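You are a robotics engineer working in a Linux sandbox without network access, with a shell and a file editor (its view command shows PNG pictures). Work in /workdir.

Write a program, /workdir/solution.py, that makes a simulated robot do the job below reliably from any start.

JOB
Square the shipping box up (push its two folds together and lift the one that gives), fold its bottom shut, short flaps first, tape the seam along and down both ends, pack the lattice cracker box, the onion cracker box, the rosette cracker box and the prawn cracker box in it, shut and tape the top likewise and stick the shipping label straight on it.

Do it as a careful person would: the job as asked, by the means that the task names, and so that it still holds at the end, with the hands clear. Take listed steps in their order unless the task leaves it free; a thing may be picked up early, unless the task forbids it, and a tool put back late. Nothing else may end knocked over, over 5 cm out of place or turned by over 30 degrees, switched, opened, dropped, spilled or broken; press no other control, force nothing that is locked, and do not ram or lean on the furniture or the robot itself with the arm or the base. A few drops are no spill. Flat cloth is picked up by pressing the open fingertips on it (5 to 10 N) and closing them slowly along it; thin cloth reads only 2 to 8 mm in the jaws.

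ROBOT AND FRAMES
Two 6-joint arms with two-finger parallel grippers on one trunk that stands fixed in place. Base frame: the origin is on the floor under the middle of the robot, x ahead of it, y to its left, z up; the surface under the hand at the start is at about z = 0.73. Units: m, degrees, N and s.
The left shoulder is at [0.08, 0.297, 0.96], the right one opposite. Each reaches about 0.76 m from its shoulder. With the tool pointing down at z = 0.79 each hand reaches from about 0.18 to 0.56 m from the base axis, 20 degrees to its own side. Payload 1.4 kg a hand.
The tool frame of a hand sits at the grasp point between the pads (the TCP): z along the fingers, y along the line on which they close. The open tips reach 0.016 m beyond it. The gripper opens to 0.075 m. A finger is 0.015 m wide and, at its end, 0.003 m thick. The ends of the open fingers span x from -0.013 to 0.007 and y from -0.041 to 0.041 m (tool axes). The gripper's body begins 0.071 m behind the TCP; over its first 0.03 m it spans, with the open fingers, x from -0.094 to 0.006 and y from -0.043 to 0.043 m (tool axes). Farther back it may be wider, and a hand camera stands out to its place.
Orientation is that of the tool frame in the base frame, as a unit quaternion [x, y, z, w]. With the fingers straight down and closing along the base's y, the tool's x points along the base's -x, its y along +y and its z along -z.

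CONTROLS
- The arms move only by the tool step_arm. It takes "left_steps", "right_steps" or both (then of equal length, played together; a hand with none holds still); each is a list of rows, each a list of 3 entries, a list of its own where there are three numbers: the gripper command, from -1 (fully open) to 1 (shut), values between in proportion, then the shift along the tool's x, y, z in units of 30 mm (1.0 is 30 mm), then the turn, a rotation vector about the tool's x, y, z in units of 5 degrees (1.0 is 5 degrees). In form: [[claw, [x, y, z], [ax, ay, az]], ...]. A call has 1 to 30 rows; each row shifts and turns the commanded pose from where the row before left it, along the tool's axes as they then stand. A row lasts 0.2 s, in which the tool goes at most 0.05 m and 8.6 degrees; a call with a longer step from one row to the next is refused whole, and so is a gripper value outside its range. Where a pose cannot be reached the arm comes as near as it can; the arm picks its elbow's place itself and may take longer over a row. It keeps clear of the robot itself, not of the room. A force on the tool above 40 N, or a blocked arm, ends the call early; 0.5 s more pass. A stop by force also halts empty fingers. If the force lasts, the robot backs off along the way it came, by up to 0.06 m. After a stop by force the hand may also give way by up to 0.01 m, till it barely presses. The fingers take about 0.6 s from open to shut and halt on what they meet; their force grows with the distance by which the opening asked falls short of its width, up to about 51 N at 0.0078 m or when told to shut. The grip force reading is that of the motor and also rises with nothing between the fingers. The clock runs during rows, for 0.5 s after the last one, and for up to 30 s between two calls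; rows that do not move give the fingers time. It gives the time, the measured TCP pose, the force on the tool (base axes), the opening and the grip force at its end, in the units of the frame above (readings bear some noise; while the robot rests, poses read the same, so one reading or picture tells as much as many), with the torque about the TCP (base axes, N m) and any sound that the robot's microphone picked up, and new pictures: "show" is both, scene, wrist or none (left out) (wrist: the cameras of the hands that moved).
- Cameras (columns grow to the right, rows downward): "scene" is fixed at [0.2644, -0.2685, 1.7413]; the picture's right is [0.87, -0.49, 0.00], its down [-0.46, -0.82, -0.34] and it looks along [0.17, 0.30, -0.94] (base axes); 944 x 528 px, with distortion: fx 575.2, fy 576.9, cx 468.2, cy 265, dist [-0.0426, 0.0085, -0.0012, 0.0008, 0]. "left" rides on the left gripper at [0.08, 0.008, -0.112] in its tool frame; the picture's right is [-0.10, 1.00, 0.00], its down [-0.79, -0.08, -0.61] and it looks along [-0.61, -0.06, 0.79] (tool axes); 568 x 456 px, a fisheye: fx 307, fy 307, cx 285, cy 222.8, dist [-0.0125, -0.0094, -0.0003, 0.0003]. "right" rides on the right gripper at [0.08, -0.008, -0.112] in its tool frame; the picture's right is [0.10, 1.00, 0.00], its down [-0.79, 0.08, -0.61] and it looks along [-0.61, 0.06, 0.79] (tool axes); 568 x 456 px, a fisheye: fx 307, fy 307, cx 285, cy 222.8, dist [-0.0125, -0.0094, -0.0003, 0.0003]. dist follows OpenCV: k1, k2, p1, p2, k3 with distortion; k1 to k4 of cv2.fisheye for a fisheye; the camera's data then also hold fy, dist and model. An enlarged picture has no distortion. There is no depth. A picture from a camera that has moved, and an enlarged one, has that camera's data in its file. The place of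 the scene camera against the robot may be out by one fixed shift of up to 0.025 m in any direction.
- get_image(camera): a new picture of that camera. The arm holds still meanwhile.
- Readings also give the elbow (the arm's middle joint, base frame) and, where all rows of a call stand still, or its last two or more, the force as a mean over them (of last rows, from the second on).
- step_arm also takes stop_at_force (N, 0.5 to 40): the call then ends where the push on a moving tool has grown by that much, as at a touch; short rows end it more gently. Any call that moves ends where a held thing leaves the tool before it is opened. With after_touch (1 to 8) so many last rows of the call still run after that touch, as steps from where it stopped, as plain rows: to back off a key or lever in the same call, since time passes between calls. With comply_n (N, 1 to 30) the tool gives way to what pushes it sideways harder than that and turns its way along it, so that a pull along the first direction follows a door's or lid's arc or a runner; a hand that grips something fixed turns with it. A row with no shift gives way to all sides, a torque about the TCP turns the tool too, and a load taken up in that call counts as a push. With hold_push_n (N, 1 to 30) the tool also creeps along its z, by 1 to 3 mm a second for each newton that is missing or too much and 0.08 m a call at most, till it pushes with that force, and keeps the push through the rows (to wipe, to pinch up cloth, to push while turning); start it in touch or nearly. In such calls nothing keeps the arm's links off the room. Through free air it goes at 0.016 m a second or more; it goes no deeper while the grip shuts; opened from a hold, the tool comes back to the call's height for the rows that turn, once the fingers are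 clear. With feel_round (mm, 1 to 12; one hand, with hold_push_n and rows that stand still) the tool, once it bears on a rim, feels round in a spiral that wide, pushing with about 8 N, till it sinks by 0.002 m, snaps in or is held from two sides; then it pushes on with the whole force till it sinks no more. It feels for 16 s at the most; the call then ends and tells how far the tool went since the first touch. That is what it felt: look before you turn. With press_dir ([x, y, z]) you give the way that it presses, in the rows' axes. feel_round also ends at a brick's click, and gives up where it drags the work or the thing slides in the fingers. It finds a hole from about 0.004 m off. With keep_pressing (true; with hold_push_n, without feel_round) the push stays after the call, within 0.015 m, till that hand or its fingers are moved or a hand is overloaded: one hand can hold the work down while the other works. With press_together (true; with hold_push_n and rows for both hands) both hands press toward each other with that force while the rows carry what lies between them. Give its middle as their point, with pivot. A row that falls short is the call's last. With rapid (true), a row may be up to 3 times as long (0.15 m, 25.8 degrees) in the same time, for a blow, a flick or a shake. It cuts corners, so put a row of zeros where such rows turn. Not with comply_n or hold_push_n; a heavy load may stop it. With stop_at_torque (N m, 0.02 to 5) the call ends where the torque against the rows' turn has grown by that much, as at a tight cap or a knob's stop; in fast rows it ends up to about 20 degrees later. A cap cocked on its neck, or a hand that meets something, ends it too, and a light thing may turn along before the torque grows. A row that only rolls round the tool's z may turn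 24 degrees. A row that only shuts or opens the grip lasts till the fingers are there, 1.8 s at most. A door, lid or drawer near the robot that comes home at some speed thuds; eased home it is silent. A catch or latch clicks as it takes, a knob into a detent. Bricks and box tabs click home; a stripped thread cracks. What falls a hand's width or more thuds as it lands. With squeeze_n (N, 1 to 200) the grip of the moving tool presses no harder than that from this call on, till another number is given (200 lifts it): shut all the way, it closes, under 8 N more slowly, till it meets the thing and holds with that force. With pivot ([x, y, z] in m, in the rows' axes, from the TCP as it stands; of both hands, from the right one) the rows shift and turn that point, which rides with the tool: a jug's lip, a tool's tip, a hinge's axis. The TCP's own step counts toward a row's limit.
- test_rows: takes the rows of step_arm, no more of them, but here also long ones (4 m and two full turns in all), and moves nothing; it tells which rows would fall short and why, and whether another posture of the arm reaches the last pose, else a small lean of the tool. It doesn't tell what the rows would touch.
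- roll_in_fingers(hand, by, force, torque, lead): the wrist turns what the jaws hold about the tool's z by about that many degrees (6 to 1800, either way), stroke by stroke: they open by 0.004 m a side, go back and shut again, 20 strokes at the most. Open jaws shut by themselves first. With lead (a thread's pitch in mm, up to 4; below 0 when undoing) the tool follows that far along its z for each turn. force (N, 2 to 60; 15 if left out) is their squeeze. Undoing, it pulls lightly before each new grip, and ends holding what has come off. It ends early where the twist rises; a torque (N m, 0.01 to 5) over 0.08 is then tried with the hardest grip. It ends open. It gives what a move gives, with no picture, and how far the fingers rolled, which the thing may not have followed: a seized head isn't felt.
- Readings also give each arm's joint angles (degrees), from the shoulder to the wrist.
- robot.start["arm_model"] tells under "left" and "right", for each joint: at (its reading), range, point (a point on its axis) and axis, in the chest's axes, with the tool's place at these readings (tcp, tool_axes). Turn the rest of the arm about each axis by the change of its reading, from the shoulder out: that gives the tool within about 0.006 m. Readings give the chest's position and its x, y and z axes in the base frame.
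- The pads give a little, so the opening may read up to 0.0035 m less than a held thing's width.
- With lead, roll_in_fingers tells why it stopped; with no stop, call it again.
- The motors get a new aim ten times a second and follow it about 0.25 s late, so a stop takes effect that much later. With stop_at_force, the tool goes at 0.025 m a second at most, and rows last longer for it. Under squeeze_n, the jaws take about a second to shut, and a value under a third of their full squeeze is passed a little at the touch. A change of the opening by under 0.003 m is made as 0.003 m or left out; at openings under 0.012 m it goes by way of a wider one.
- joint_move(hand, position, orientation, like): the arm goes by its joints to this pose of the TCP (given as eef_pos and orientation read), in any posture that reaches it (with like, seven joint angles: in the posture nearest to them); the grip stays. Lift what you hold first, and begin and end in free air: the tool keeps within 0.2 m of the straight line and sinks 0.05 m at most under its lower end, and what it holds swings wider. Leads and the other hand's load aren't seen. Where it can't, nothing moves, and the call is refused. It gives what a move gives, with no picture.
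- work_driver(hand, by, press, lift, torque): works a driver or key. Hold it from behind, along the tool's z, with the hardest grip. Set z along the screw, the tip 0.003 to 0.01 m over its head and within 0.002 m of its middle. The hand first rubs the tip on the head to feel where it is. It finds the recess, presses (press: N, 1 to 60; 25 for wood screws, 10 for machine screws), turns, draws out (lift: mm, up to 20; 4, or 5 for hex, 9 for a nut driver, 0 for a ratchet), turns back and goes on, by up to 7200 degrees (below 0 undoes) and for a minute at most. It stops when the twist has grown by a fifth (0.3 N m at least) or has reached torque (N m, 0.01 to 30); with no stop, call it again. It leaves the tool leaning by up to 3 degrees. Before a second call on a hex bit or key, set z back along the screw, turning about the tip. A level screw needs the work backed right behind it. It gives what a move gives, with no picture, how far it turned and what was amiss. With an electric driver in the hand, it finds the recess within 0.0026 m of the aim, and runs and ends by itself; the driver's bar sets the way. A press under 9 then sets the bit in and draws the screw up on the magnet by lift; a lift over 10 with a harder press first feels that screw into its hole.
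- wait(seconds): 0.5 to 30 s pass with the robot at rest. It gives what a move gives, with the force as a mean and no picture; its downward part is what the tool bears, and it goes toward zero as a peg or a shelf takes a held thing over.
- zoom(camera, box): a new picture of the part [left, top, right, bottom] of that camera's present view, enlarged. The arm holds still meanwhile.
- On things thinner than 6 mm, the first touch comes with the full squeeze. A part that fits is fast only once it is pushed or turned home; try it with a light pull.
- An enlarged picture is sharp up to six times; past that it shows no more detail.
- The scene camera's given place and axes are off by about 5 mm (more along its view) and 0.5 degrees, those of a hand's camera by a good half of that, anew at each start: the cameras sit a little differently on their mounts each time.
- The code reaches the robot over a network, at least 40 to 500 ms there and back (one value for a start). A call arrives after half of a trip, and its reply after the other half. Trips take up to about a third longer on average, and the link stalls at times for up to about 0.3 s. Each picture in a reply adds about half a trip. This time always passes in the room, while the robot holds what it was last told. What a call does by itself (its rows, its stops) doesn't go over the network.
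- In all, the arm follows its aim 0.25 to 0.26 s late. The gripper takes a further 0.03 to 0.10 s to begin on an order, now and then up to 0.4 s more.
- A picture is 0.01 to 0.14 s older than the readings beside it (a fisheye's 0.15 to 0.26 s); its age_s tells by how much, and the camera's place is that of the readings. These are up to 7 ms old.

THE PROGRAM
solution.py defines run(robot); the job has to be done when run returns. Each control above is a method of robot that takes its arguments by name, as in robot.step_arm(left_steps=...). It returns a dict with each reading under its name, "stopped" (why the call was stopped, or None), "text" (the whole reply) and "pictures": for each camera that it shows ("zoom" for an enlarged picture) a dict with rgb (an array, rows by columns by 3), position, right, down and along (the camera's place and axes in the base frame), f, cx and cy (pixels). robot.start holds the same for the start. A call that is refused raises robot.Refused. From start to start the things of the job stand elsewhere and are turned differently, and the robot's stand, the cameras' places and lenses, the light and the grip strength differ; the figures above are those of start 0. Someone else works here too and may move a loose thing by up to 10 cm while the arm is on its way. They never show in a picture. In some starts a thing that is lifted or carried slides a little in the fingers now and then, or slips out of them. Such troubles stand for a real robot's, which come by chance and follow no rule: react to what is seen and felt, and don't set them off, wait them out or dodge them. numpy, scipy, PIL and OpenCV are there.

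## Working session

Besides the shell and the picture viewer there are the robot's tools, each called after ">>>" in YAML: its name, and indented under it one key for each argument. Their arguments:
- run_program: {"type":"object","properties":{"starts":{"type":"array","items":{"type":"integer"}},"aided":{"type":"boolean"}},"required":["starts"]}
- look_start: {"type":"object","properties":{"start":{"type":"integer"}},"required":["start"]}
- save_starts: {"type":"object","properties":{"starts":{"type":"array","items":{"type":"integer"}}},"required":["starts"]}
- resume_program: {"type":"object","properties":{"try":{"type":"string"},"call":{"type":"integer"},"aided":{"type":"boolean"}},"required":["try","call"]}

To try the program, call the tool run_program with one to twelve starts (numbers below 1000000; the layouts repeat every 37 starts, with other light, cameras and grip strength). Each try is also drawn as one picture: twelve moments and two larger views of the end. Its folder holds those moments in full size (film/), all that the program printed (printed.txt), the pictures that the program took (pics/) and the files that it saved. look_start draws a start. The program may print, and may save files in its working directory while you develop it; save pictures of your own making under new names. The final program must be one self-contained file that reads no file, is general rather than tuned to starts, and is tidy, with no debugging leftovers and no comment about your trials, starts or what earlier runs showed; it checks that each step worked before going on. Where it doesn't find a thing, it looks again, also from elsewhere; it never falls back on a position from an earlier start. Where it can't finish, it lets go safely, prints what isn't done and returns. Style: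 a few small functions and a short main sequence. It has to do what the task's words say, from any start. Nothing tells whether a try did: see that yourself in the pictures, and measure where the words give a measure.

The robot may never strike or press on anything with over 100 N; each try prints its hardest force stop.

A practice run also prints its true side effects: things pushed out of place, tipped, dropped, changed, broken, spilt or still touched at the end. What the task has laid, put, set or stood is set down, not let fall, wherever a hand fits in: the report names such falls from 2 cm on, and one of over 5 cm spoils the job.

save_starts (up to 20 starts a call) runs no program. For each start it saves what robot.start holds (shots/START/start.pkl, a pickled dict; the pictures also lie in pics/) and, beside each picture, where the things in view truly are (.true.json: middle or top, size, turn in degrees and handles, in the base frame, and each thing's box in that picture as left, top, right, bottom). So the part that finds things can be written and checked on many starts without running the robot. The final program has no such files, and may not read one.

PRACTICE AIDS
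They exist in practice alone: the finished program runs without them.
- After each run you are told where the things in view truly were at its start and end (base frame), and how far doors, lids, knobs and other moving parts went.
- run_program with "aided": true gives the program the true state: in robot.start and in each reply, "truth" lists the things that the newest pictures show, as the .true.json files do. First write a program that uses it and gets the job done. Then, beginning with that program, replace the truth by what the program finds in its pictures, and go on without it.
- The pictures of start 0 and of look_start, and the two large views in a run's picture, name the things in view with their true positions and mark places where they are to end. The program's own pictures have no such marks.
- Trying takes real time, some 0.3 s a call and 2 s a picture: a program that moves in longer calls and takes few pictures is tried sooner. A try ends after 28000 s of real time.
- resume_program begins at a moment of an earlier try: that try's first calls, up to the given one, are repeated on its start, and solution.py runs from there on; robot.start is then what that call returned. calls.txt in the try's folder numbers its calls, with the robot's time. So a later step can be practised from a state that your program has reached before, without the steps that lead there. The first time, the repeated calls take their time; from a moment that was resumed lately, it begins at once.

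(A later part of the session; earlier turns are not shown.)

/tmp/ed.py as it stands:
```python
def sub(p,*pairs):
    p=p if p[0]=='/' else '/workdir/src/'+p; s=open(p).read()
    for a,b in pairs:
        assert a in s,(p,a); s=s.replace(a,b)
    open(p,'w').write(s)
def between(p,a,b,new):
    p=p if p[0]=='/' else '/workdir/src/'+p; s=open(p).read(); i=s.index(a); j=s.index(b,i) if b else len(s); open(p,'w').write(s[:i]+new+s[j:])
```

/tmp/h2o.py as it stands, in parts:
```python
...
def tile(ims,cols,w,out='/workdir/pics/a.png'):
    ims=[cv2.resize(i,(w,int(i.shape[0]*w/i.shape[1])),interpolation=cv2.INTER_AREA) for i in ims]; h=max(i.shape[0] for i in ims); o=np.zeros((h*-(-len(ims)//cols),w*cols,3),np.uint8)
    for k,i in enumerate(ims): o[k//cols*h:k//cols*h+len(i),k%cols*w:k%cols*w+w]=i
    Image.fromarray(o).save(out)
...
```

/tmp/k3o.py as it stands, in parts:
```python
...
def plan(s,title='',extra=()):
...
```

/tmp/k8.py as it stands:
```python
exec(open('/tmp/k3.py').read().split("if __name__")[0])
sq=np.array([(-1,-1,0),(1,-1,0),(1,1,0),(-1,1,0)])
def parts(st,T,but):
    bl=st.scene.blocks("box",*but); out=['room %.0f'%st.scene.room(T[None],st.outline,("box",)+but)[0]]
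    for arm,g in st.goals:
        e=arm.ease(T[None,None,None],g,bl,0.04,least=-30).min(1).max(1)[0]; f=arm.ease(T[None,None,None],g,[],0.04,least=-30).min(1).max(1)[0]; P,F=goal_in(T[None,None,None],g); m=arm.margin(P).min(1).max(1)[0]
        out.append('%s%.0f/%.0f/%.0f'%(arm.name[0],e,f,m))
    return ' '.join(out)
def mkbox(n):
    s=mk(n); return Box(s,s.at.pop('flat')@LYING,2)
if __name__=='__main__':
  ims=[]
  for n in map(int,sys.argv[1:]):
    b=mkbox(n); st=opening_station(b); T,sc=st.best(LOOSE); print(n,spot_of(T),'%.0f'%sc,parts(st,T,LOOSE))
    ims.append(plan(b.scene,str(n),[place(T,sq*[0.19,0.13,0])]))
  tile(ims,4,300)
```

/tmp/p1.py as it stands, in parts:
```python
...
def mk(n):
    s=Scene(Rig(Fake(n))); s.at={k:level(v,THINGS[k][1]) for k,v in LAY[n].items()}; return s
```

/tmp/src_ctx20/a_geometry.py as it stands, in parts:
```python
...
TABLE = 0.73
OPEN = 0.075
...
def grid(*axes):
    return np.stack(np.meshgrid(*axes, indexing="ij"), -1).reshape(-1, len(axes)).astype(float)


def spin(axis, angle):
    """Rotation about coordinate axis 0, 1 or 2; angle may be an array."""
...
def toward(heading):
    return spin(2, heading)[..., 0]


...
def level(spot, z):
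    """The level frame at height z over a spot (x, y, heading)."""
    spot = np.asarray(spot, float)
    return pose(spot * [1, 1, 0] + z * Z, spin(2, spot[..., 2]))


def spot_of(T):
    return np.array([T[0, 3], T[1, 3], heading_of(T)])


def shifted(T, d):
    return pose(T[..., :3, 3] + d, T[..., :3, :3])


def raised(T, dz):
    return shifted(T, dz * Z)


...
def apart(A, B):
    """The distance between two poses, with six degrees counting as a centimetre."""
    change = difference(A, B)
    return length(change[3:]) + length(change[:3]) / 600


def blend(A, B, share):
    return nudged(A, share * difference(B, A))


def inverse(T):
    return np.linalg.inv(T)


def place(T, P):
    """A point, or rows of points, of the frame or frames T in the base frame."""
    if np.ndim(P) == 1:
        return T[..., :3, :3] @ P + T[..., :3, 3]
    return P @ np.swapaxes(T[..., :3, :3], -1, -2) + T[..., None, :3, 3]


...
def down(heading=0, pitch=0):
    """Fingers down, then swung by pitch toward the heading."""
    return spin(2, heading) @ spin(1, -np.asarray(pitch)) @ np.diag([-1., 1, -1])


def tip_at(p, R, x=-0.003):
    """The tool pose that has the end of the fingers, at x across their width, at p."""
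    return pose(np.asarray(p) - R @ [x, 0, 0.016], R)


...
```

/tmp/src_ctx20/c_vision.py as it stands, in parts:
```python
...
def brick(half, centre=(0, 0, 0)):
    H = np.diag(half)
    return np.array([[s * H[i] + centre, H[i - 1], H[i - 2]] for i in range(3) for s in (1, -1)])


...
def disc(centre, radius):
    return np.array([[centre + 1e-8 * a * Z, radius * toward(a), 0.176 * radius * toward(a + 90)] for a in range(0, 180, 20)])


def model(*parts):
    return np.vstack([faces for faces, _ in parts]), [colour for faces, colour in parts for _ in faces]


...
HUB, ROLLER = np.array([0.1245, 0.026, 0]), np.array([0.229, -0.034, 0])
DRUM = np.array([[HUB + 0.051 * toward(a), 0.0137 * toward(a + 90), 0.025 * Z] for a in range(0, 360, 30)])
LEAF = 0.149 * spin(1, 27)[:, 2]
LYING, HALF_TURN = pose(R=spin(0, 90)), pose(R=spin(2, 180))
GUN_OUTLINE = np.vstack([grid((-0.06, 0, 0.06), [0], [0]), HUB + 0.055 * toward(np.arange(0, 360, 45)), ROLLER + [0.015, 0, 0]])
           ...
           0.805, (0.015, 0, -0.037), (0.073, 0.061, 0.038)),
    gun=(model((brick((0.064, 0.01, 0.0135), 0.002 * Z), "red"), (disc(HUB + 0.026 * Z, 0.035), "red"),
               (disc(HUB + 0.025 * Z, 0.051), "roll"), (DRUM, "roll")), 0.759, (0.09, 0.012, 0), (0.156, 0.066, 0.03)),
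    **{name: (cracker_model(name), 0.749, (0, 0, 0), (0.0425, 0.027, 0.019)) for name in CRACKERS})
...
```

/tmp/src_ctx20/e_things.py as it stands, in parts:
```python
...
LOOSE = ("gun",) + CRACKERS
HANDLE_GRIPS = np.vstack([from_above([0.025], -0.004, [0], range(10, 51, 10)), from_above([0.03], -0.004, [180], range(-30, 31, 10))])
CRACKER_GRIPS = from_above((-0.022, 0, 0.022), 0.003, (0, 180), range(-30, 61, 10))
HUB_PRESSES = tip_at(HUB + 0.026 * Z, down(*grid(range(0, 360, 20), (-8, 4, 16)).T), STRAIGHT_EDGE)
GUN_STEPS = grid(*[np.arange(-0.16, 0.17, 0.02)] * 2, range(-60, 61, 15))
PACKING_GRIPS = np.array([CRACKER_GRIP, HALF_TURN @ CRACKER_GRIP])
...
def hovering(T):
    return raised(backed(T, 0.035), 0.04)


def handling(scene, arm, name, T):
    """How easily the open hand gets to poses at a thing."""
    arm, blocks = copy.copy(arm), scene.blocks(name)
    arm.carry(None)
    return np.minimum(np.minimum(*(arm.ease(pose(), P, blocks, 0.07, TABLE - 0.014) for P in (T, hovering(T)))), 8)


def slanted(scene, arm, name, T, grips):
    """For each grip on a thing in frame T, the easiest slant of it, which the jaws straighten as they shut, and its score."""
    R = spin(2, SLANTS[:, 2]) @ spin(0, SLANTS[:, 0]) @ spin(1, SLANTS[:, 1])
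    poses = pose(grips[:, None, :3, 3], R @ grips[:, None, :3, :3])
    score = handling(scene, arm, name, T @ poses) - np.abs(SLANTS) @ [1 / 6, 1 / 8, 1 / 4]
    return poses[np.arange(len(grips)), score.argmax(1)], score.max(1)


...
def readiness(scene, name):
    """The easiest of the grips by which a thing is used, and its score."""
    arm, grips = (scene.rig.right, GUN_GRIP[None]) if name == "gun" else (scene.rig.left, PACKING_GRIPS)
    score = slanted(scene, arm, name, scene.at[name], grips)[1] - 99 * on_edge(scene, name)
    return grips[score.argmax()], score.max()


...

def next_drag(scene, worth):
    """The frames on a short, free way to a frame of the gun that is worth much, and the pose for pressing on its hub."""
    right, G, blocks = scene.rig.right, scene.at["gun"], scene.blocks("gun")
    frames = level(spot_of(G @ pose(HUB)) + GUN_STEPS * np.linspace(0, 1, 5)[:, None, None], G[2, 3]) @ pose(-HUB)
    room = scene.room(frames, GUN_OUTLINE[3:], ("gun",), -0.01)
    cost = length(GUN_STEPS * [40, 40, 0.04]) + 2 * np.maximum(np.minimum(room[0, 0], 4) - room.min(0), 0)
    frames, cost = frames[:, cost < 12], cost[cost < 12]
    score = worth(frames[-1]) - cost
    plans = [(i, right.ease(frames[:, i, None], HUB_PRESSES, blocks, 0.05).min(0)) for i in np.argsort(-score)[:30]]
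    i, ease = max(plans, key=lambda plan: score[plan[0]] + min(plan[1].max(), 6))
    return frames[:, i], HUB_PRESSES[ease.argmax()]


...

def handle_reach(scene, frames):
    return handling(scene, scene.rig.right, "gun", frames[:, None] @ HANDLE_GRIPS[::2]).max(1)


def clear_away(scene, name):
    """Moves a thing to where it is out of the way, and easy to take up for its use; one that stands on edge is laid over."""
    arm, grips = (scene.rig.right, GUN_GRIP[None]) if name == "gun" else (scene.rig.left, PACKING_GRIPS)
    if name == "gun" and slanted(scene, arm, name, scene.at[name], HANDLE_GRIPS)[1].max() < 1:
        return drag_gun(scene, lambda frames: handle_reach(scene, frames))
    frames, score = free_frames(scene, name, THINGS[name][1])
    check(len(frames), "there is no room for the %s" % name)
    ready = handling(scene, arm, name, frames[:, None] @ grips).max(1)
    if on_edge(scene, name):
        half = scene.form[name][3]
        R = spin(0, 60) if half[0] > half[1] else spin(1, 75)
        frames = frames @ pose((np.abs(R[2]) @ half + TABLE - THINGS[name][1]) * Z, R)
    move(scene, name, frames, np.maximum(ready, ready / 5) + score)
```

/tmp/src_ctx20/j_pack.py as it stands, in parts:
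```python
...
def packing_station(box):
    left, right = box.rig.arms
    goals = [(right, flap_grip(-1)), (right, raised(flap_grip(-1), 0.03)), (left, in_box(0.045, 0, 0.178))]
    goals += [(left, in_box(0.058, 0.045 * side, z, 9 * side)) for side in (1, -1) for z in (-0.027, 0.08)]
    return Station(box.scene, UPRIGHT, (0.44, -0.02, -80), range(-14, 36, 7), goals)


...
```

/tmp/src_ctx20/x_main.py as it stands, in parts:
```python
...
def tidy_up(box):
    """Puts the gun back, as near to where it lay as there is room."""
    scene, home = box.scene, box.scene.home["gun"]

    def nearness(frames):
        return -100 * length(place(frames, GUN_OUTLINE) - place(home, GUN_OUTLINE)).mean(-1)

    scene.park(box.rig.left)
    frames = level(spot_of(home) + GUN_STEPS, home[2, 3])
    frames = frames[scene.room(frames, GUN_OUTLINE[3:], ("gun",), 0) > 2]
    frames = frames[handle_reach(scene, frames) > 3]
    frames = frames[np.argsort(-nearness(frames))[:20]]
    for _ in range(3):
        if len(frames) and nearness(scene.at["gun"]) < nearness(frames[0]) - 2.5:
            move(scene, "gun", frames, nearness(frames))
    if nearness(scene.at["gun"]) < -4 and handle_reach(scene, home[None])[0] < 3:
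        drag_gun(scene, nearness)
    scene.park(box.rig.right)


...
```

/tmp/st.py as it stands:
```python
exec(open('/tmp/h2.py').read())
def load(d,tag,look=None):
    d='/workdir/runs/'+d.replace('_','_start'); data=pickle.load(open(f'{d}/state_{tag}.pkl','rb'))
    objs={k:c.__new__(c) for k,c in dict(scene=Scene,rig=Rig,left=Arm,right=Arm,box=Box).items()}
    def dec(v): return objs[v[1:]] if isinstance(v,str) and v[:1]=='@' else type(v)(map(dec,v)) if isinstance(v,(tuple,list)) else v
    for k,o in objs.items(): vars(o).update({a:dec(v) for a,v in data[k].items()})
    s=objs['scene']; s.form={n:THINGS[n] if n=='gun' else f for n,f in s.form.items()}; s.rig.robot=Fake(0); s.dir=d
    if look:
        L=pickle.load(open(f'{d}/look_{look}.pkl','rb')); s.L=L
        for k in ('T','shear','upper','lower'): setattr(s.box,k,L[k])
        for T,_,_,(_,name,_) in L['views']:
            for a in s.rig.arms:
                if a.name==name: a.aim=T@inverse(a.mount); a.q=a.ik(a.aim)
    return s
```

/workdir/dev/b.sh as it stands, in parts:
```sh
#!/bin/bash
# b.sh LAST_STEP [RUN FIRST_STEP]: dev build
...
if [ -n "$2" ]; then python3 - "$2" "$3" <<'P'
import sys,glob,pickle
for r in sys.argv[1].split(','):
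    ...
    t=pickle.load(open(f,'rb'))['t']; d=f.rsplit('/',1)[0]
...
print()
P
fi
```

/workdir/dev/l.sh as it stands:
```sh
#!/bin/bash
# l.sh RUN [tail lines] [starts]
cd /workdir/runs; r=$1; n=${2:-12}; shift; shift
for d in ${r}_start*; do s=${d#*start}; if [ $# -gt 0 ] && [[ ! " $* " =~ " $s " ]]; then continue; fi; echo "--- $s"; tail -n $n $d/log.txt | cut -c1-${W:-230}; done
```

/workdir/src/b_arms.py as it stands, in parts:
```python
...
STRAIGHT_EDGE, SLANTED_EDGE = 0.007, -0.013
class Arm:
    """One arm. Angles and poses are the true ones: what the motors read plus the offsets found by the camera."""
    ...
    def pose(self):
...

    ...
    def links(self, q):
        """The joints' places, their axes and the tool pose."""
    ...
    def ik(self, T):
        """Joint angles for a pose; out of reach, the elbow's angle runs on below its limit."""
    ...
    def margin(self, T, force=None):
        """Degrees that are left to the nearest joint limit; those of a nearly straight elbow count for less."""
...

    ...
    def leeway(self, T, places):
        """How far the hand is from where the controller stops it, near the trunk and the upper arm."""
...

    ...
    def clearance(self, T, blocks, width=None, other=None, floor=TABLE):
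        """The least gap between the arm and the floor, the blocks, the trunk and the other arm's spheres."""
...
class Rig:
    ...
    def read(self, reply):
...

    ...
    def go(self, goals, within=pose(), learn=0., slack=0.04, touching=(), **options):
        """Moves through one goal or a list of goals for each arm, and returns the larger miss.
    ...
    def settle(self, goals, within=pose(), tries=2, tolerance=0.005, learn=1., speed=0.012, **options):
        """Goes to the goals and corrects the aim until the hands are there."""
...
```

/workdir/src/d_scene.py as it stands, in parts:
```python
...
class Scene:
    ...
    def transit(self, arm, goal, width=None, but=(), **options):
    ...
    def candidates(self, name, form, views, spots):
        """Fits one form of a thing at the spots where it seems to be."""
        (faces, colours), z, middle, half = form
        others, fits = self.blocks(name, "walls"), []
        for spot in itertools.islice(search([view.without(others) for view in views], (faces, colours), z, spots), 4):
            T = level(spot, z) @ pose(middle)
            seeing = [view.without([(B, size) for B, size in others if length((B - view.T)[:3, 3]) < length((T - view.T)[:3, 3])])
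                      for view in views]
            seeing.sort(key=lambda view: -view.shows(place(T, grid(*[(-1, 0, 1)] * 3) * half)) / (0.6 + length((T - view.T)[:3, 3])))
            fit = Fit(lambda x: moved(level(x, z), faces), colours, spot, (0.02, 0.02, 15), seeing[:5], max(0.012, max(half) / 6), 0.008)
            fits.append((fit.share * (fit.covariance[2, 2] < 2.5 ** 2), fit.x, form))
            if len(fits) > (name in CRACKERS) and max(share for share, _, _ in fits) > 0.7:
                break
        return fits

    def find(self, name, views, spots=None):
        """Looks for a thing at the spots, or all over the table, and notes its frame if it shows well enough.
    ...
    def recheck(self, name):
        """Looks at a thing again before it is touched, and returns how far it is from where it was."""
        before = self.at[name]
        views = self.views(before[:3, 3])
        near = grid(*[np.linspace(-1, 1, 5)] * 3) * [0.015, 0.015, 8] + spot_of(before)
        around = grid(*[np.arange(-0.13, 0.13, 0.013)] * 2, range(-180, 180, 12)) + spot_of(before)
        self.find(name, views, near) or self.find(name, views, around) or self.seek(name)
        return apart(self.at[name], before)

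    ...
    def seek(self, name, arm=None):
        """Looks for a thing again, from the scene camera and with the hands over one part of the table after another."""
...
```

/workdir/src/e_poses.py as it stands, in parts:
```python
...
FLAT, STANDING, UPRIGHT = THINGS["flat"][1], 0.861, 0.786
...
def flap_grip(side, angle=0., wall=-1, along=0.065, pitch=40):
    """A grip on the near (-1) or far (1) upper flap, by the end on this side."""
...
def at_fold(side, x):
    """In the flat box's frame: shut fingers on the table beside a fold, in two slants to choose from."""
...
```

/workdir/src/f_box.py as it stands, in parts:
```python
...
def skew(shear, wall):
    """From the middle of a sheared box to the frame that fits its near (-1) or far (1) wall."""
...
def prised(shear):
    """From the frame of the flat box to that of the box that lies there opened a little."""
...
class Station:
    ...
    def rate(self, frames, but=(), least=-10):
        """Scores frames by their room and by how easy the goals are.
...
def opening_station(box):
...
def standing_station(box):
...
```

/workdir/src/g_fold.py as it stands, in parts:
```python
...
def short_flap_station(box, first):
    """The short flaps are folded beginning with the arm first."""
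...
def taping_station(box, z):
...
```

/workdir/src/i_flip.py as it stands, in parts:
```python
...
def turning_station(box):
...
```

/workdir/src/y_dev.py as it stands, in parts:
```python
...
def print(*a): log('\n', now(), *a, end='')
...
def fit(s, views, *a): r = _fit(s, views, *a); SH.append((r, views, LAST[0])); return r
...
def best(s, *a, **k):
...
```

```bash
cd /workdir; cat > /tmp/e3.py <<'EOF'
exec(open('/tmp/ed.py').read())
sub('c_vision.py',('''    gun=(model((brick((0.064, 0.01, 0.0135), 0.002 * Z), "red"), (disc(HUB + 0.026 * Z, 0.035), "red"),
''','''    gun=(model((brick((0.064, 0.01, 0.0135), 0.002 * Z), "red"), (TAPE, "roll"), (disc(HUB + 0.026 * Z, 0.035), "red"),
'''),('LEAF = 0.149','TAPE = np.array([[(0.194, 0.006, 0), (0.025, -0.045, 0), 0.024 * Z]])\nLEAF = 0.149'))
sub('d_scene.py',('''        """Fits one form of a thing at the spots where it seems to be."""''','''        """Fits one form of a thing at the spots where it seems to be; its first faces have to show, as they tell its heading."""'''),
('(faces, colours), z, spots), 4):','(faces, colours), z, spots), 9):'),
('fits.append((fit.share * (fit.covariance[2, 2] < 2.5 ** 2), fit.x, form))','fits.append((fit.share * (fit.covariance[2, 2] < 2.5 ** 2 and fit.hits[:7].sum() > 7), fit.x, form))'),
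('max(share for share, _, _ in fits) > 0.7:','max(share for share, _, _ in fits) > (0.7 if len(fits) < 4 else 0.55):'),
('''        self.find(name, views, near) or self.find(name, views, around) or self.seek(name)
''','''        if not (self.find(name, views, near) or self.find(name, views, around)):
            aims = [arm.aim for arm in self.rig.arms]
            self.seek(name)
            if apart(self.at[name], before) < 0.03:
                for arm, aim in zip(self.rig.arms, aims):
                    self.transit(arm, aim)
'''))
sub('e_things.py',('''HUB_PRESSES = tip_at(HUB + 0.026 * Z, down(*grid(range(0, 360, 20), (-8, 4, 16)).T), STRAIGHT_EDGE)
''','''NOSE_GRIPS = pose(ROLLER + 0.008 * Z, down(*grid((-30, 150), range(-20, 41, 10)).T))
'''))
between('e_things.py','def next_drag','def handle_reach','')
sub('e_things.py',('''def clear_away(scene, name):''','''def next_drag(scene):
    """The gun's frames on a short, free way to where its handle can be reached, and the grip by which to pull it."""
    distance, heading = grid(np.arange(0.06, 0.25, 0.02), range(-53, 18, 10)).T
    frames = scene.at["gun"] @ pose(np.linspace(0, 1, 5)[:, None, None] * distance[:, None] * toward(heading))
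    room = scene.room(frames, GUN_OUTLINE[3:], ("gun",), -0.01)
    way = frames[:, (handle_reach(scene, frames[-1]) - 15 * distance + np.minimum(room.min(0) - min(room[0, 0], 4), 0)).argmax()]
    return way, NOSE_GRIPS[handling(scene, scene.rig.right, "gun", way[:, None] @ NOSE_GRIPS).min(0).argmax()]


def drag_gun(scene):
    """Pulls the gun out by its nose, for its handle cannot be reached under the trunk."""
    rig, right = scene.rig, scene.rig.right
    way, grip = next_drag(scene)
    scene.transit(right, hovering(way[0] @ grip), OPEN)
    if scene.recheck("gun") < 0.03:
        way = scene.at["gun"] @ inverse(way[0]) @ way
        rig.settle({right: blend(grip, hovering(grip), 0.7)}, way[0])
        rig.settle({right: grip}, way[0], tolerance=0.003)
        rig.grip(right, 0, 4, squeeze_n=25)
        rig.go({right: list(way @ grip)}, learn=0.5, speed=0.01)
        rig.go({right: right.pose})
        scene.at["gun"] = level(spot_of(right.pose @ inverse(grip)), way[0, 2, 3])
        rig.grip(right, OPEN)
        rig.go({right: hovering(right.pose)}, speed=0.02)
        scene.recheck("gun")


def clear_away(scene, name):'''),('return drag_gun(scene, lambda frames: handle_reach(scene, frames))','return drag_gun(scene)'))
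sub('x_main.py',('''    if nearness(scene.at["gun"]) < -4 and handle_reach(scene, home[None])[0] < 3:
        drag_gun(scene, nearness)
''',''))
EOF
python3 /tmp/e3.py; cat > /tmp/t4.py <<'EOF'
exec(open('/tmp/p1.py').read())
for n in range(37):
    s=mk(n); r=s.rig.right; h=slanted(s,r,'gun',s.at['gun'],HANDLE_GRIPS)[1].max()
    if h<4:
        t=time.time(); F,p=next_drag(s); print(n,'%.0f'%h,spot_of(F[0]),spot_of(F[-1]),'grip',p[:3,2].round(2),p[:3,0].round(2),handling(s,r,'gun',F@p).round(),'room',s.room(F,GUN_OUTLINE[3:],('gun',),-0.01).round(),end=' '); s.at['gun']=F[-1]; print('%.0f'%slanted(s,r,'gun',s.at['gun'],HANDLE_GRIPS)[1].max(),'%.0f'%readiness(s,'gun')[1],'%.1fs'%(time.time()-t))
EOF
python3 /tmp/t4.py; python3 /tmp/k8.py 6 31 21 34 36 23
```

```text
9 -0 [  0.155  -0.44  -22.   ] [  0.171  -0.498 -22.   ] grip [ 0.  0. -1.] [-0.87  0.5   0.  ] [8. 8. 8. 8. 8.] room [ 5. 10. 16. 23. 29.] 8 -3 0.0s
18 -15 [  0.107  -0.4   -34.   ] [  0.113  -0.52  -34.   ] grip [ 0.  0. -1.] [-0.87  0.5   0.  ] [8. 8. 8. 8. 8.] room [ 9. 23. 36. 50. 62.] 8 -2 0.0s
22 -16 [  0.123  -0.325 -45.   ] [  0.249  -0.423 -45.   ] grip [ 0.  0. -1.] [-0.87  0.5   0.  ] [8. 8. 8. 8. 8.] room [ 4.  5. 10. 16. 22.] 8 -28 0.0s
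28 -13 [  0.073  -0.43  -41.   ] [  0.066  -0.529 -41.   ] grip [ 0.  0. -1.] [-0.87  0.5   0.  ] [8. 8. 8. 8. 8.] room [19. 26. 32. 41. 51.] 8 2 0.0s
31 -7 [  0.03   -0.443 -45.   ] [  0.019  -0.522 -45.   ] grip [ 0.  0. -1.] [-0.87  0.5   0.  ] [8. 8. 8. 8. 8.] room [18. 26. 35. 43. 51.] 8 5 0.0s
6 [   0.404   -0.028 -122.   ] -5 room -4 l4/18/36 r-5/-5/17 r52/52/52 l5/5/5 l11/11/11 l13/13/13 l23/23/23
31 [   0.392   -0.28  -116.   ] -8 room -8 l-8/18/24 r9/9/44 r48/48/48 l-7/-7/34 l8/8/37 l8/8/38 l44/44/47
21 [   0.44    -0.124 -110.   ] 11 room 11 l18/18/38 r18/18/40 r55/55/55 l12/12/15 l18/18/18 l19/19/19 l39/39/39
34 [   0.452   -0.208 -110.   ] 16 room 16 l18/18/28 r18/18/52 r54/54/54 l18/18/29 l32/32/32 l33/33/33 l46/46/46
36 [   0.44    -0.208 -116.   ] 12 room 12 l15/18/23 r18/18/41 r50/50/50 l17/17/27 l31/31/31 l31/31/31 l43/43/43
23 [   0.404   -0.292 -122.   ] 2 room 4 l2/6/5 r2/2/41 r48/48/48 l6/6/36 l19/19/40 l19/19/40 l43/43/43
```

View /workdir/pics/a.png

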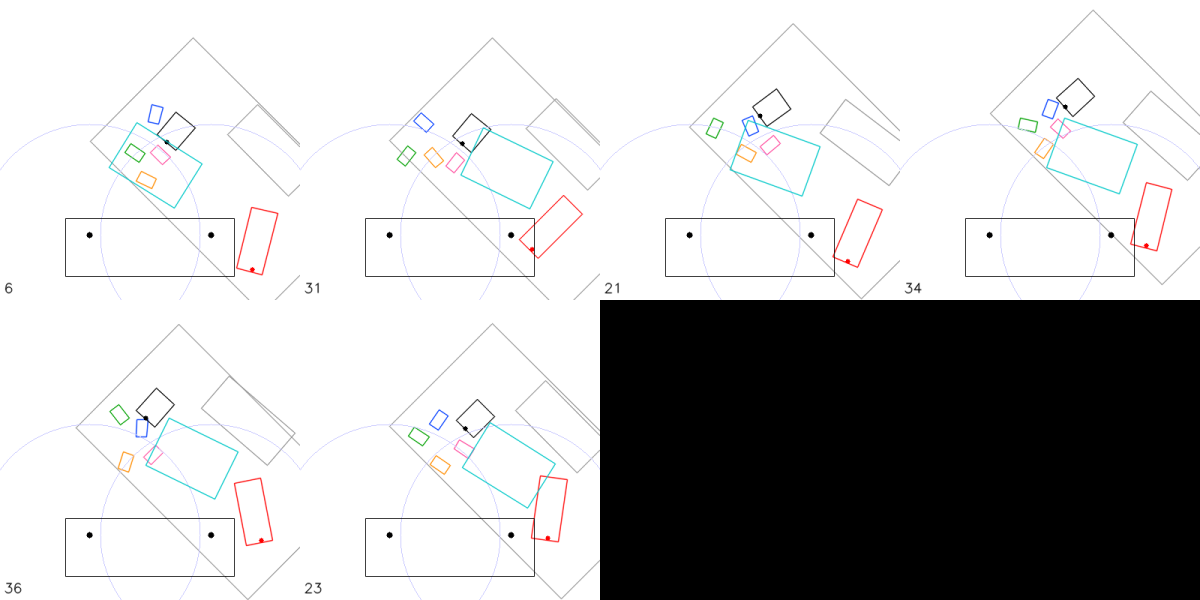

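```bash
cd /workdir; cat > /tmp/e4.py <<'EOF'
exec(open('/tmp/ed.py').read())
between('e_poses.py','def at_fold','def pressing','''def at_fold(side, x):
    """In the flat box's frame: shut fingers on the table beside a fold, in several slants to choose from."""
    return np.array([tip_at((-side * x, -0.01, -0.0065), spin(0, slant) @ spin(1, -side * (16 + 2 * side)) @ down(90), edge)
                     for slant, edge in ((15, STRAIGHT_EDGE), (28, STRAIGHT_EDGE), (-14, SLANTED_EDGE))])


''')
EOF
python3 /tmp/e4.py; cat > /tmp/k10.py <<'EOF'
exec(open('/tmp/k8.py').read().split("if __name__=='__main__':\n  ims")[0]); exec(open('/tmp/st.py').read().split('\n',1)[1])
def getbox(n):
    if '_' in n:
        b=load(n,0).box
        for a in b.rig.arms: a.folded=Arm(a.name,a.side).folded
        return b
    return mkbox(int(n))
def stations(b): return dict(zip('op st tu pa sL sR tB tT'.split(),[opening_station(b), standing_station(b), turning_station(b), packing_station(b)]+[short_flap_station(b,a) for a in b.rig.arms]+[taping_station(b,z) for z in (STANDING,UPRIGHT)]))
if __name__=='__main__':
  ims=[]
  for n in sys.argv[1:]:
    b=getbox(n); ex=[]; print(n,'table',spot_of(b.scene.at['table']),'label',spot_of(b.scene.at['label']),'flat',spot_of(b.T))
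    for k,st in stations(b).items():
        T,sc=st.best(LOOSE)
        if sc<10: print('  ',k,spot_of(T),'%.0f'%sc,parts(st,T,LOOSE)); ex.append(place(T,sq*([0.19,0.13,0] if k=='op' else [0.11,0.08,0])))
    ims.append(plan(b.scene,str(n),ex))
  tile(ims,4,300)
EOF
python3 /tmp/k10.py 117_6 117_31 23 6 31
```

```text
117_6 table [  0.354  -0.377 -44.82 ] label [  0.561  -0.114 -39.719] flat [   0.253   -0.275 -164.203]
   op [   0.38    -0.028 -128.   ] 1 room 3 l10/18/35 r5/5/24 r46/46/46 l1/1/6 l13/13/13 l13/13/13 l15/15/15
   tu [  0.38   -0.208 -27.   ] 8 room 8 l9/18/18 l12/14/14 r13/13/13 r12/13/17
   tT [  0.38   -0.172 -46.   ] 4 room 12 l10/10/12 l29/29/29 r34/34/41 r35/35/37 l43/43/43 l30/30/45 l29/36/28 r4/25/27 r4/25/27 r32/32/32 r17/17/17 r4/4/20 r11/11/10 l4/4/4 r38/44/44
117_31 table [  0.342  -0.307 -45.865] label [  0.546  -0.096 -40.193] flat [   0.257   -0.25  -131.25 ]
   op [   0.38     0.008 -128.   ] 1 room 3 l17/18/35 r5/5/25 r42/42/42 l1/1/5 l11/11/11 l11/11/11 l5/5/5
   tu [  0.356  -0.184 -27.   ] 8 room 8 l12/17/17 l12/12/12 r12/15/15 r9/10/19
   tT [  0.368  -0.124 -46.   ] -6 room 3 l4/4/4 l24/24/24 r26/26/41 r33/33/36 l50/50/50 l25/25/53 l32/32/24 r-4/35/36 r-4/35/36 r30/30/31 r27/27/26 r4/4/25 r14/14/20 l-6/-6/-6 r29/45/45
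23 table [  0.427  -0.381 -45.013] label [  0.627  -0.115 -45.   ] flat [   0.305   -0.26  -135.   ]
   op [   0.404   -0.292 -122.   ] 2 room 4 l2/6/5 r2/18/42 r48/48/48 l6/6/36 l19/19/40 l19/19/40 l43/43/43
   tT [  0.428  -0.16  -40.   ] 8 room 11 l18/18/18 l34/34/34 r46/46/46 r49/49/52 l39/39/39 l43/43/41 l36/36/30 r12/24/25 r12/24/25 r40/40/39 r14/14/14 r8/8/14 r11/11/10 l10/10/10 r39/53/53
6 table [  0.356  -0.384 -44.837] label [  0.562  -0.119 -40.   ] flat [   0.256   -0.278 -164.   ]
   op [   0.38   -0.04 -128.  ] 1 room 1 l13/18/34 r5/5/24 r47/47/47 l1/1/7 l14/14/15 l14/14/15 l18/18/18
   tu [  0.38  -0.22 -27.  ] 8 room 11 l8/19/19 l11/14/14 r13/13/13 r8/14/16
   tT [  0.38   -0.172 -46.   ] 4 room 11 l10/10/14 l31/31/31 r34/34/41 r35/35/37 l43/43/43 l30/30/45 l30/35/27 r5/25/26 r5/25/26 r32/32/32 r17/17/16 r4/4/19 r11/11/10 l4/4/6 r37/44/44
31 table [  0.357  -0.38  -45.   ] label [  0.554  -0.097 -40.   ] flat [   0.266   -0.252 -131.   ]
   op [   0.38    -0.016 -128.   ] -1 room -1 l5/18/35 r5/5/24 r44/44/44 l1/1/5 l13/13/13 l12/12/12 l12/12/12
   tT [  0.404  -0.172 -40.   ] 4 room 6 l13/13/19 l34/34/34 r45/45/45 r44/44/46 l40/40/40 l35/35/42 l21/38/32 r7/21/23 r7/21/23 r38/38/37 r11/11/11 r4/4/11 r7/7/6 l7/7/10 r33/52/52
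```

```bash
cd /workdir; cat > /tmp/k11.py <<'EOF'
exec(open('/tmp/k10.py').read().split("if __name__=='__main__':\n  ims")[0])
_at=at_fold
for y in (0,0.025,0.04):
    at_fold=lambda side,x:shifted(_at(side,x),y*Y)
    print('y',y-0.01)
    for n in ('117_6','117_31','23','21','36'):
        b=getbox(n); st=opening_station(b); T,sc=st.best(LOOSE); print('  ',n,spot_of(T),'%.0f'%sc,parts(st,T,LOOSE))
    print('  ',' '.join('%.0f/%.0f'%(st.rate((b.T@inverse(LYING))[None],LOOSE)[0],st.best(LOOSE)[1]) for n in range(37) if n not in (6,9,18,21,22,23,28,31,34,36) for b in [getbox(str(n))] for st in [opening_station(b)]))
EOF
python3 /tmp/k11.py
```

```text
y -0.01
   117_6 [   0.38    -0.028 -128.   ] 1 room 3 l10/18/35 r5/5/24 r46/46/46 l1/1/6 l13/13/13 l13/13/13 l15/15/15
   117_31 [   0.38     0.008 -128.   ] 1 room 3 l17/18/35 r5/5/25 r42/42/42 l1/1/5 l11/11/11 l11/11/11 l5/5/5
   23 [   0.404   -0.292 -122.   ] 2 room 4 l2/6/5 r2/18/42 r48/48/48 l6/6/36 l19/19/40 l19/19/40 l43/43/43
   21 [   0.44    -0.124 -110.   ] 11 room 11 l18/18/38 r18/18/46 r55/55/55 l12/12/15 l18/18/18 l19/19/19 l39/39/39
   36 [   0.404   -0.172 -128.   ] 13 room 20 l13/18/18 r14/14/40 r51/51/51 l13/13/22 l26/26/27 l26/26/28 l32/32/32
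   -19/14 -39/15 17/18 8/15 -9/14 -10/18 1/14 -18/18 -44/6 -7/15 -10/17 17/18 -4/17 8/18 -12/9 17/18 -19/15 -2/15 -8/15 -0/16 -4/14 -8/15 18/18 12/14 -2/15 5/16 -25/16
y 0.015000000000000001
   117_6 [   0.38    -0.028 -128.   ] 1 room 3 l9/18/29 r12/12/29 r48/48/48 l1/1/6 l13/13/13 l13/13/13 l15/15/15
   117_31 [   0.38     0.008 -128.   ] 1 room 3 l17/18/30 r12/12/29 r44/44/44 l1/1/5 l11/11/11 l11/11/11 l5/5/5
   23 [   0.38    -0.076 -134.   ] 5 room 5 l18/18/18 r6/6/23 r48/48/48 l9/9/15 l19/19/19 l19/19/19 l14/14/14
   21 [   0.44    -0.124 -110.   ] 11 room 11 l18/18/32 r18/18/46 r52/52/52 l12/12/15 l18/18/18 l19/19/19 l39/39/39
   36 [   0.428   -0.196 -116.   ] 11 room 11 l11/18/20 r18/18/43 r52/52/52 l11/11/24 l26/26/28 l26/26/28 l43/43/43
   -19/15 -39/15 7/15 8/15 -9/14 -10/18 -5/14 -26/15 -44/6 -7/15 -10/14 7/15 -4/17 8/18 -12/9 7/15 -19/15 -2/15 -8/15 -0/16 -3/17 -8/15 18/18 12/14 -2/15 5/16 -37/14
y 0.03
   117_6 [   0.38    -0.028 -128.   ] 1 room 3 l9/18/26 r17/17/32 r50/50/50 l1/1/6 l13/13/13 l13/13/13 l15/15/15
   117_31 [   0.38     0.008 -128.   ] 1 room 3 l16/18/27 r17/17/32 r46/46/46 l1/1/5 l11/11/11 l11/11/11 l5/5/5
   23 [   0.38    -0.076 -134.   ] 5 room 5 l15/15/13 r10/10/26 r49/49/49 l9/9/15 l19/19/19 l19/19/19 l14/14/14
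   21 [   0.44    -0.124 -110.   ] 11 room 11 l18/18/29 r18/18/50 r50/50/50 l12/12/15 l18/18/18 l19/19/19 l39/39/39
   36 [   0.44    -0.208 -110.   ] 8 room 8 l10/18/19 r17/18/52 r52/52/52 l12/12/28 l27/27/31 l27/27/32 l47/47/47
   -19/14 -39/15 6/17 3/15 -9/14 -10/18 -11/16 -32/15 -44/5 -7/15 -10/17 6/17 -4/17 8/16 -12/9 6/17 -19/15 -2/15 -8/15 -0/16 -3/15 -8/15 18/18 12/14 -2/15 5/16 -45/14
```

```bash
cd /workdir; cat > /tmp/k11.py <<'EOF'
exec(open('/tmp/k10.py').read().split("if __name__=='__main__':\n  ims")[0])
b=getbox('117_6'); L=b.rig.left
def scoop(along,pitch,tilt=-33):
    G=flap_grip(1,0,1,along,pitch)
    return [shifted(pose((0, 0.082, 0.131), spin(0, tilt)) @ pose((0, -0.082, -0.131)) @ G, d) for d in ((0, 0.008, 0.032), (0, 0, 0), (0, 0.005, 0), (-0.03, 0.12, -0.03))]
for spot in ((0.38,-0.028,-128),(0.37,-0.04,-128),(0.36,-0.05,-134)):
  F=level(spot,FLAT); print(spot)
  for al,p in ((0.05,45),(0.05,55),(0.05,65),(0.02,55),(0.075,55),(0.05,35)):
    out=''
    for S in scoop(al,p)[:2]+[raised(scoop(al,p)[0],0)]:
        T=F@prised(25)@skew(25,1)@S; q=L.ik(T); out+=' %s q%s m%.0f lw%.0f cl%.0f |'%(T[:3,3].round(2),q.round(),L.margin(T),500*L.leeway(T,L.links(q)[0]),500*L.clearance(T,[],0.04,floor=TABLE))
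    print('  ',al,p,out.rsplit('|',2)[0])
EOF
python3 /tmp/k11.py
```

```text
(0.38, -0.028, -128)
   0.05 45  [0.27 0.07 0.8 ] q[ 29.  35. 169. -74.  38. -98.] m6 lw-0 cl1 | [0.29 0.05 0.79] q[ 30.  37. 161. -70.  39. -97.] m13 lw12 cl14 
   0.05 55  [0.27 0.07 0.8 ] q[  23.   33.  162.  -53.   24. -111.] m7 lw5 cl7 | [0.29 0.05 0.79] q[  25.   37.  155.  -54.   25. -107.] m11 lw18 cl17 
   0.05 65  [0.27 0.07 0.8 ] q[  19.   33.  149.  -11.   13. -140.] m-22 lw11 cl13 | [0.29 0.05 0.79] q[  21.   38.  144.  -20.   14. -131.] m-12 lw24 cl13 
   0.02 55  [0.25 0.04 0.8 ] q[ 31.  38. 165. -74.  29. -98.] m10 lw-4 cl-3 | [0.27 0.02 0.79] q[ 32.  40. 158. -69.  30. -96.] m17 lw8 cl10 
   0.075 55  [0.28 0.08 0.8 ] q[  16.   30.  157.  -31.   20. -126.] m-8 lw13 cl14 | [0.31 0.07 0.79] q[  19.   35.  151.  -37.   21. -119.] m-1 lw25 cl17 
   0.05 35  [0.27 0.07 0.8 ] q[ 37.  37. 173. -86.  54. -90.] m1 lw-6 cl-4 | [0.29 0.05 0.79] q[ 37.  37. 165. -79.  54. -90.] m7 lw7 cl9 
(0.37, -0.04, -128)
   0.05 45  [0.26 0.05 0.8 ] q[ 34.  37. 170. -81.  41. -94.] m5 lw-5 cl-4 | [0.28 0.03 0.79] q[ 34.  39. 162. -75.  42. -93.] m11 lw7 cl9 
   0.05 55  [0.26 0.05 0.8 ] q[  27.   36.  164.  -65.   26. -103.] m11 lw0 cl2 | [0.28 0.03 0.79] q[  29.   39.  157.  -63.   27. -101.] m17 lw13 cl14 
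   0.05 65  [0.26 0.05 0.8 ] q[  23.   34.  154.  -31.   15. -125.] m-7 lw6 cl8 | [0.28 0.03 0.79] q[  24.   39.  148.  -36.   15. -119.] m-0 lw19 cl13 
   0.02 55  [0.24 0.03 0.8 ] q[ 36.  41. 166. -81.  33. -92.] m5 lw-9 cl-8 | [0.26 0.01 0.79] q[ 36.  42. 158. -75.  33. -92.] m11 lw3 cl5 
   0.075 55  [0.27 0.07 0.8 ] q[  20.   31.  160.  -45.   22. -116.] m2 lw8 cl9 | [0.3  0.05 0.79] q[  23.   36.  154.  -48.   23. -111.] m7 lw20 cl17 
   0.05 35  [0.26 0.05 0.8 ] q[ 42.  38. 173. -89.  59. -87.] m-3 lw-11 cl-9 | [0.28 0.03 0.79] q[ 42.  38. 165. -82.  58. -88.] m5 lw2 cl4 
(0.36, -0.05, -134)
   0.05 45  [0.26 0.05 0.8 ] q[  30.   32.  166.  -64.   34. -104.] m8 lw-2 cl-1 | [0.28 0.03 0.79] q[  32.   36.  159.  -63.   35. -101.] m16 lw9 cl11 
   0.05 55  [0.26 0.05 0.8 ] q[  24.   31.  158.  -38.   21. -120.] m-2 lw4 cl5 | [0.28 0.03 0.79] q[  27.   35.  152.  -42.   22. -115.] m4 lw15 cl17 
   0.05 65  [0.26 0.05 0.8 ] q[  21.   36.  141.   10.   13. -156.] m-38 lw10 cl11 | [0.28 0.03 0.79] q[  24.   39.  137.   -0.   13. -145.] m-26 lw21 cl13 
   0.02 55  [0.24 0.03 0.8 ] q[  32.   35.  163.  -62.   26. -105.] m12 lw-7 cl-5 | [0.26 0.01 0.79] q[  34.   38.  155.  -60.   27. -102.] m16 lw5 cl6 
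   0.075 55  [0.28 0.07 0.8 ] q[  18.   30.  151.  -15.   19. -137.] m-18 lw12 cl14 | [0.3  0.05 0.79] q[  22.   34.  147.  -24.   20. -128.] m-10 lw24 cl17 
   0.05 35  [0.26 0.05 0.8 ] q[ 37.  34. 171. -79.  50. -95.] m4 lw-8 cl-6 | [0.28 0.03 0.79] q[ 38.  36. 164. -74.  50. -94.] m11 lw4 cl5 
```

```bash
cd /workdir; TRACE="drag_gun" dev/b.sh 0 117 0
```

```text
117_start18 call 54; 117_start22 call 54; 117_start28 call 54; 117_start31 call 54; 117_start6 call 60; 117_start9 call 54; 
```

>>> resume_program:
  try: "117_start22"
  call: 54
  aided: true

```text
start 22: the program ran to its end; ended at 218 s after 68 calls; force stops 0; side effects: none; picture: runs/121_start22/film.png
truly, at the start (base frame, m): shipping box middle [0.422, -0.126, 0.732], turned -110.0 degrees; lattice cracker box middle [0.483, 0.083, 0.749], turned 109.0 degrees; shipping box inside top [0.38, -0.111, 0.813], turned -110.0 degrees; onion cracker box middle [0.65, 0.254, 0.749], turned -69.0 degrees; rosette cracker box middle [0.61, 0.033, 0.749], turned -117.0 degrees; prawn cracker box middle [0.703, 0.107, 0.749], turned 103.0 degrees; shipping label middle [0.696, -0.087, 0.805], turned -138.0 degrees; shipping box back bottom flap middle [0.282, -0.246, 0.741], turned to 0.0 degrees (shut 90.0, open 0.0); shipping box front bottom flap middle [0.336, -0.096, 0.732], turned to 0.0 degrees (shut 90.0, open 0.0); shipping box back wall middle [0.368, -0.277, 0.741], turned to 178.0 degrees (shut 90.0, open 0.0); shipping box left bottom flap middle [0.35, -0.068, 0.738], turned to 0.0 degrees (shut 90.0, open 0.0); shipping box left wall middle [0.432, -0.098, 0.738], turned to 2.0 degrees (shut 90.0, open 0.0); shipping box back top flap middle [0.454,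 -0.308, 0.741], turned to 0.0 degrees (shut 90.0, open 0.0); shipping box front top flap middle [0.508, -0.157, 0.732], turned to 0.0 degrees (shut 90.0, open 0.0); shipping box left top flap middle [0.514, -0.127, 0.738], turned to 0.0 degrees (shut 90.0, open 0.0); red tape gun middle [0.201, -0.379, 0.759], turned -45.0 degrees
truly, at the end (base frame, m): shipping box middle [0.422, -0.126, 0.732], turned -110.0 degrees; lattice cracker box middle [0.483, 0.083, 0.749], turned 109.0 degrees; shipping box inside top [0.38, -0.111, 0.813], turned -110.0 degrees; onion cracker box middle [0.65, 0.254, 0.749], turned -69.0 degrees; rosette cracker box middle [0.595, 0.075, 0.749], turned -150.0 degrees; prawn cracker box middle [0.683, 0.14, 0.749], turned 150.0 degrees; shipping label middle [0.696, -0.087, 0.805], turned -138.0 degrees; label feeder middle [0.713, -0.106, 0.767], turned -138.0 degrees; shipping box left top flap middle [0.514, -0.127, 0.738], turned to 0.0 degrees (shut 90.0, open 0.0); red tape gun middle [0.087, -0.548, 0.759], turned -30.0 degrees; shipping box left wall middle [0.432, -0.098, 0.738], turned to 2.0 degrees (shut 90.0, open 0.0); shipping box front top flap middle [0.508, -0.157, 0.732], turned to 0.0 degrees (shut 90.0, open 0.0); shipping box left bottom flap middle [0.35, -0.068, 0.738], turned to 0.0 degrees (shut 90.0, open 0.0); shipping box front bottom flap middle [0.336, -0.095, 0.732], turned to 0.0 degrees (shut 90.0, open 0.0); shipping box back bottom flap middle [0.282, -0.246, 0.741], turned to 0.0 degrees (shut 90.0, open 0.0)
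truly, parts that move: shipping box back bottom flap turns from 90 (shut) to 0 (open) degrees: 0 at the start, 0 to 0 on the way, 0 at the end; shipping box front bottom flap turns from 90 (shut) to 0 (open) degrees: 0 at the start, 0 to 0 on the way, 0 at the end; shipping box back wall turns from 90 (shut) to 0 (open) degrees: 178 at the start, 178 to 178 on the way, 178 at the end; shipping box left bottom flap turns from 90 (shut) to 0 (open) degrees: 0 at the start, 0 to 0 on the way, 0 at the end; shipping box left wall turns from 90 (shut) to 0 (open) degrees: 2 at the start, 2 to 2 on the way, 2 at the end; shipping box back top flap turns from 90 (shut) to 0 (open) degrees: 0 at the start, 0 to 0 on the way, 0 at the end; shipping box front top flap turns from 90 (shut) to 0 (open) degrees: 0 at the start, 0 to 0 on the way, 0 at the end; shipping box left top flap turns from 90 (shut) to 0 (open) degrees: 0 at the start, 0 to 0 on the way, 0 at the end
```

```bash
cd /workdir; W=260 dev/l.sh 121 30; cat > /tmp/k12.py <<'EOF'
exec(open('/tmp/k10.py').read().split("if __name__=='__main__':\n  ims")[0])
ims=[]
for a in sys.argv[1:]:
    d,t=a.split(':'); b=load(d,t).box; ex=[place(b.T@inverse(LYING),sq*[0.19,0.13,0]) if b.shear<12 else place(b.T,sq*[0.11,0.08,0])]
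    ims.append(plan(b.scene,a,ex)); print(a,' '.join('%s %.0f'%(n[:3],readiness(b.scene,n)[1]) for n in LOOSE if n in b.scene.at))
tile(ims,4,360)
EOF
python3 /tmp/k12.py 121_22:0 121_22:1
```

```text
--- 22

== 0 make_room #0 t=90 gun 7,-4/0;
  #3 L1339  r2,1,-2 f-0,-1,0 T2[-,-,0,0] @97,277,-23/79,-51,-49
  #4 L1340  r-1,-1,1 f0,0,0 T2[-,-,0,0] @97,277,-22/79,-51,-50
  #6 L1342  r-7,7,0 f-4,3,1 T2[-,-,0,0] @395,-201,737/58,-84,-83
  #7 L1343  r0,-1,1 f0,-0,-0 T2[-,-,0,0] @395,-201,737/58,-84,-83
  #9 L1346  r-1,3,-10 f0,0,-1 T2[-,-,-,0] @395,-201,736/58,-84,-83 gun 7,-5/1;
 #10 take r gun 3 gun 7,-4/0; w22 True
 #19 put gun (0.000,-0.525,-30) inhand 0 -17,0,-0 65 gun 6,-3/-0;
 #29 take r ros 6 ros 5,4/0; w54 True
 #40 put ros (0.600,0.075,-150) ros 4,3/-0;
 #51 take l pra -6 pra 3,3/-0; w56 True
 #60 put pra (0.675,0.150,150) pra 4,8/-0;
== 1 unfold #68 t=218
121_22:0 gun -16 lat 8 oni 5 ros -1 pra -12
121_22:1 gun 8 lat 8 oni 5 ros 3 pra 7
```

View /workdir/pics/a.png

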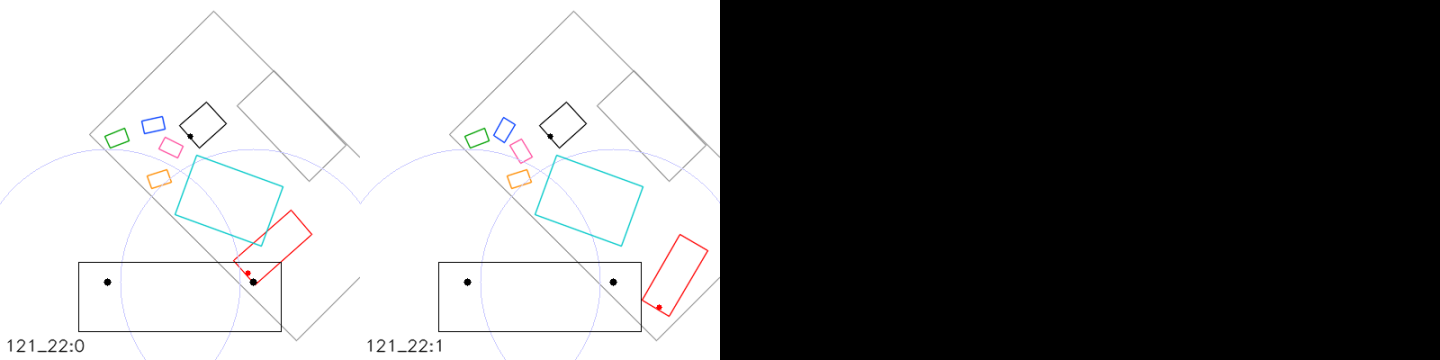

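```bash
cd /workdir
dev/b.sh 14
```

```text
(no output)
```

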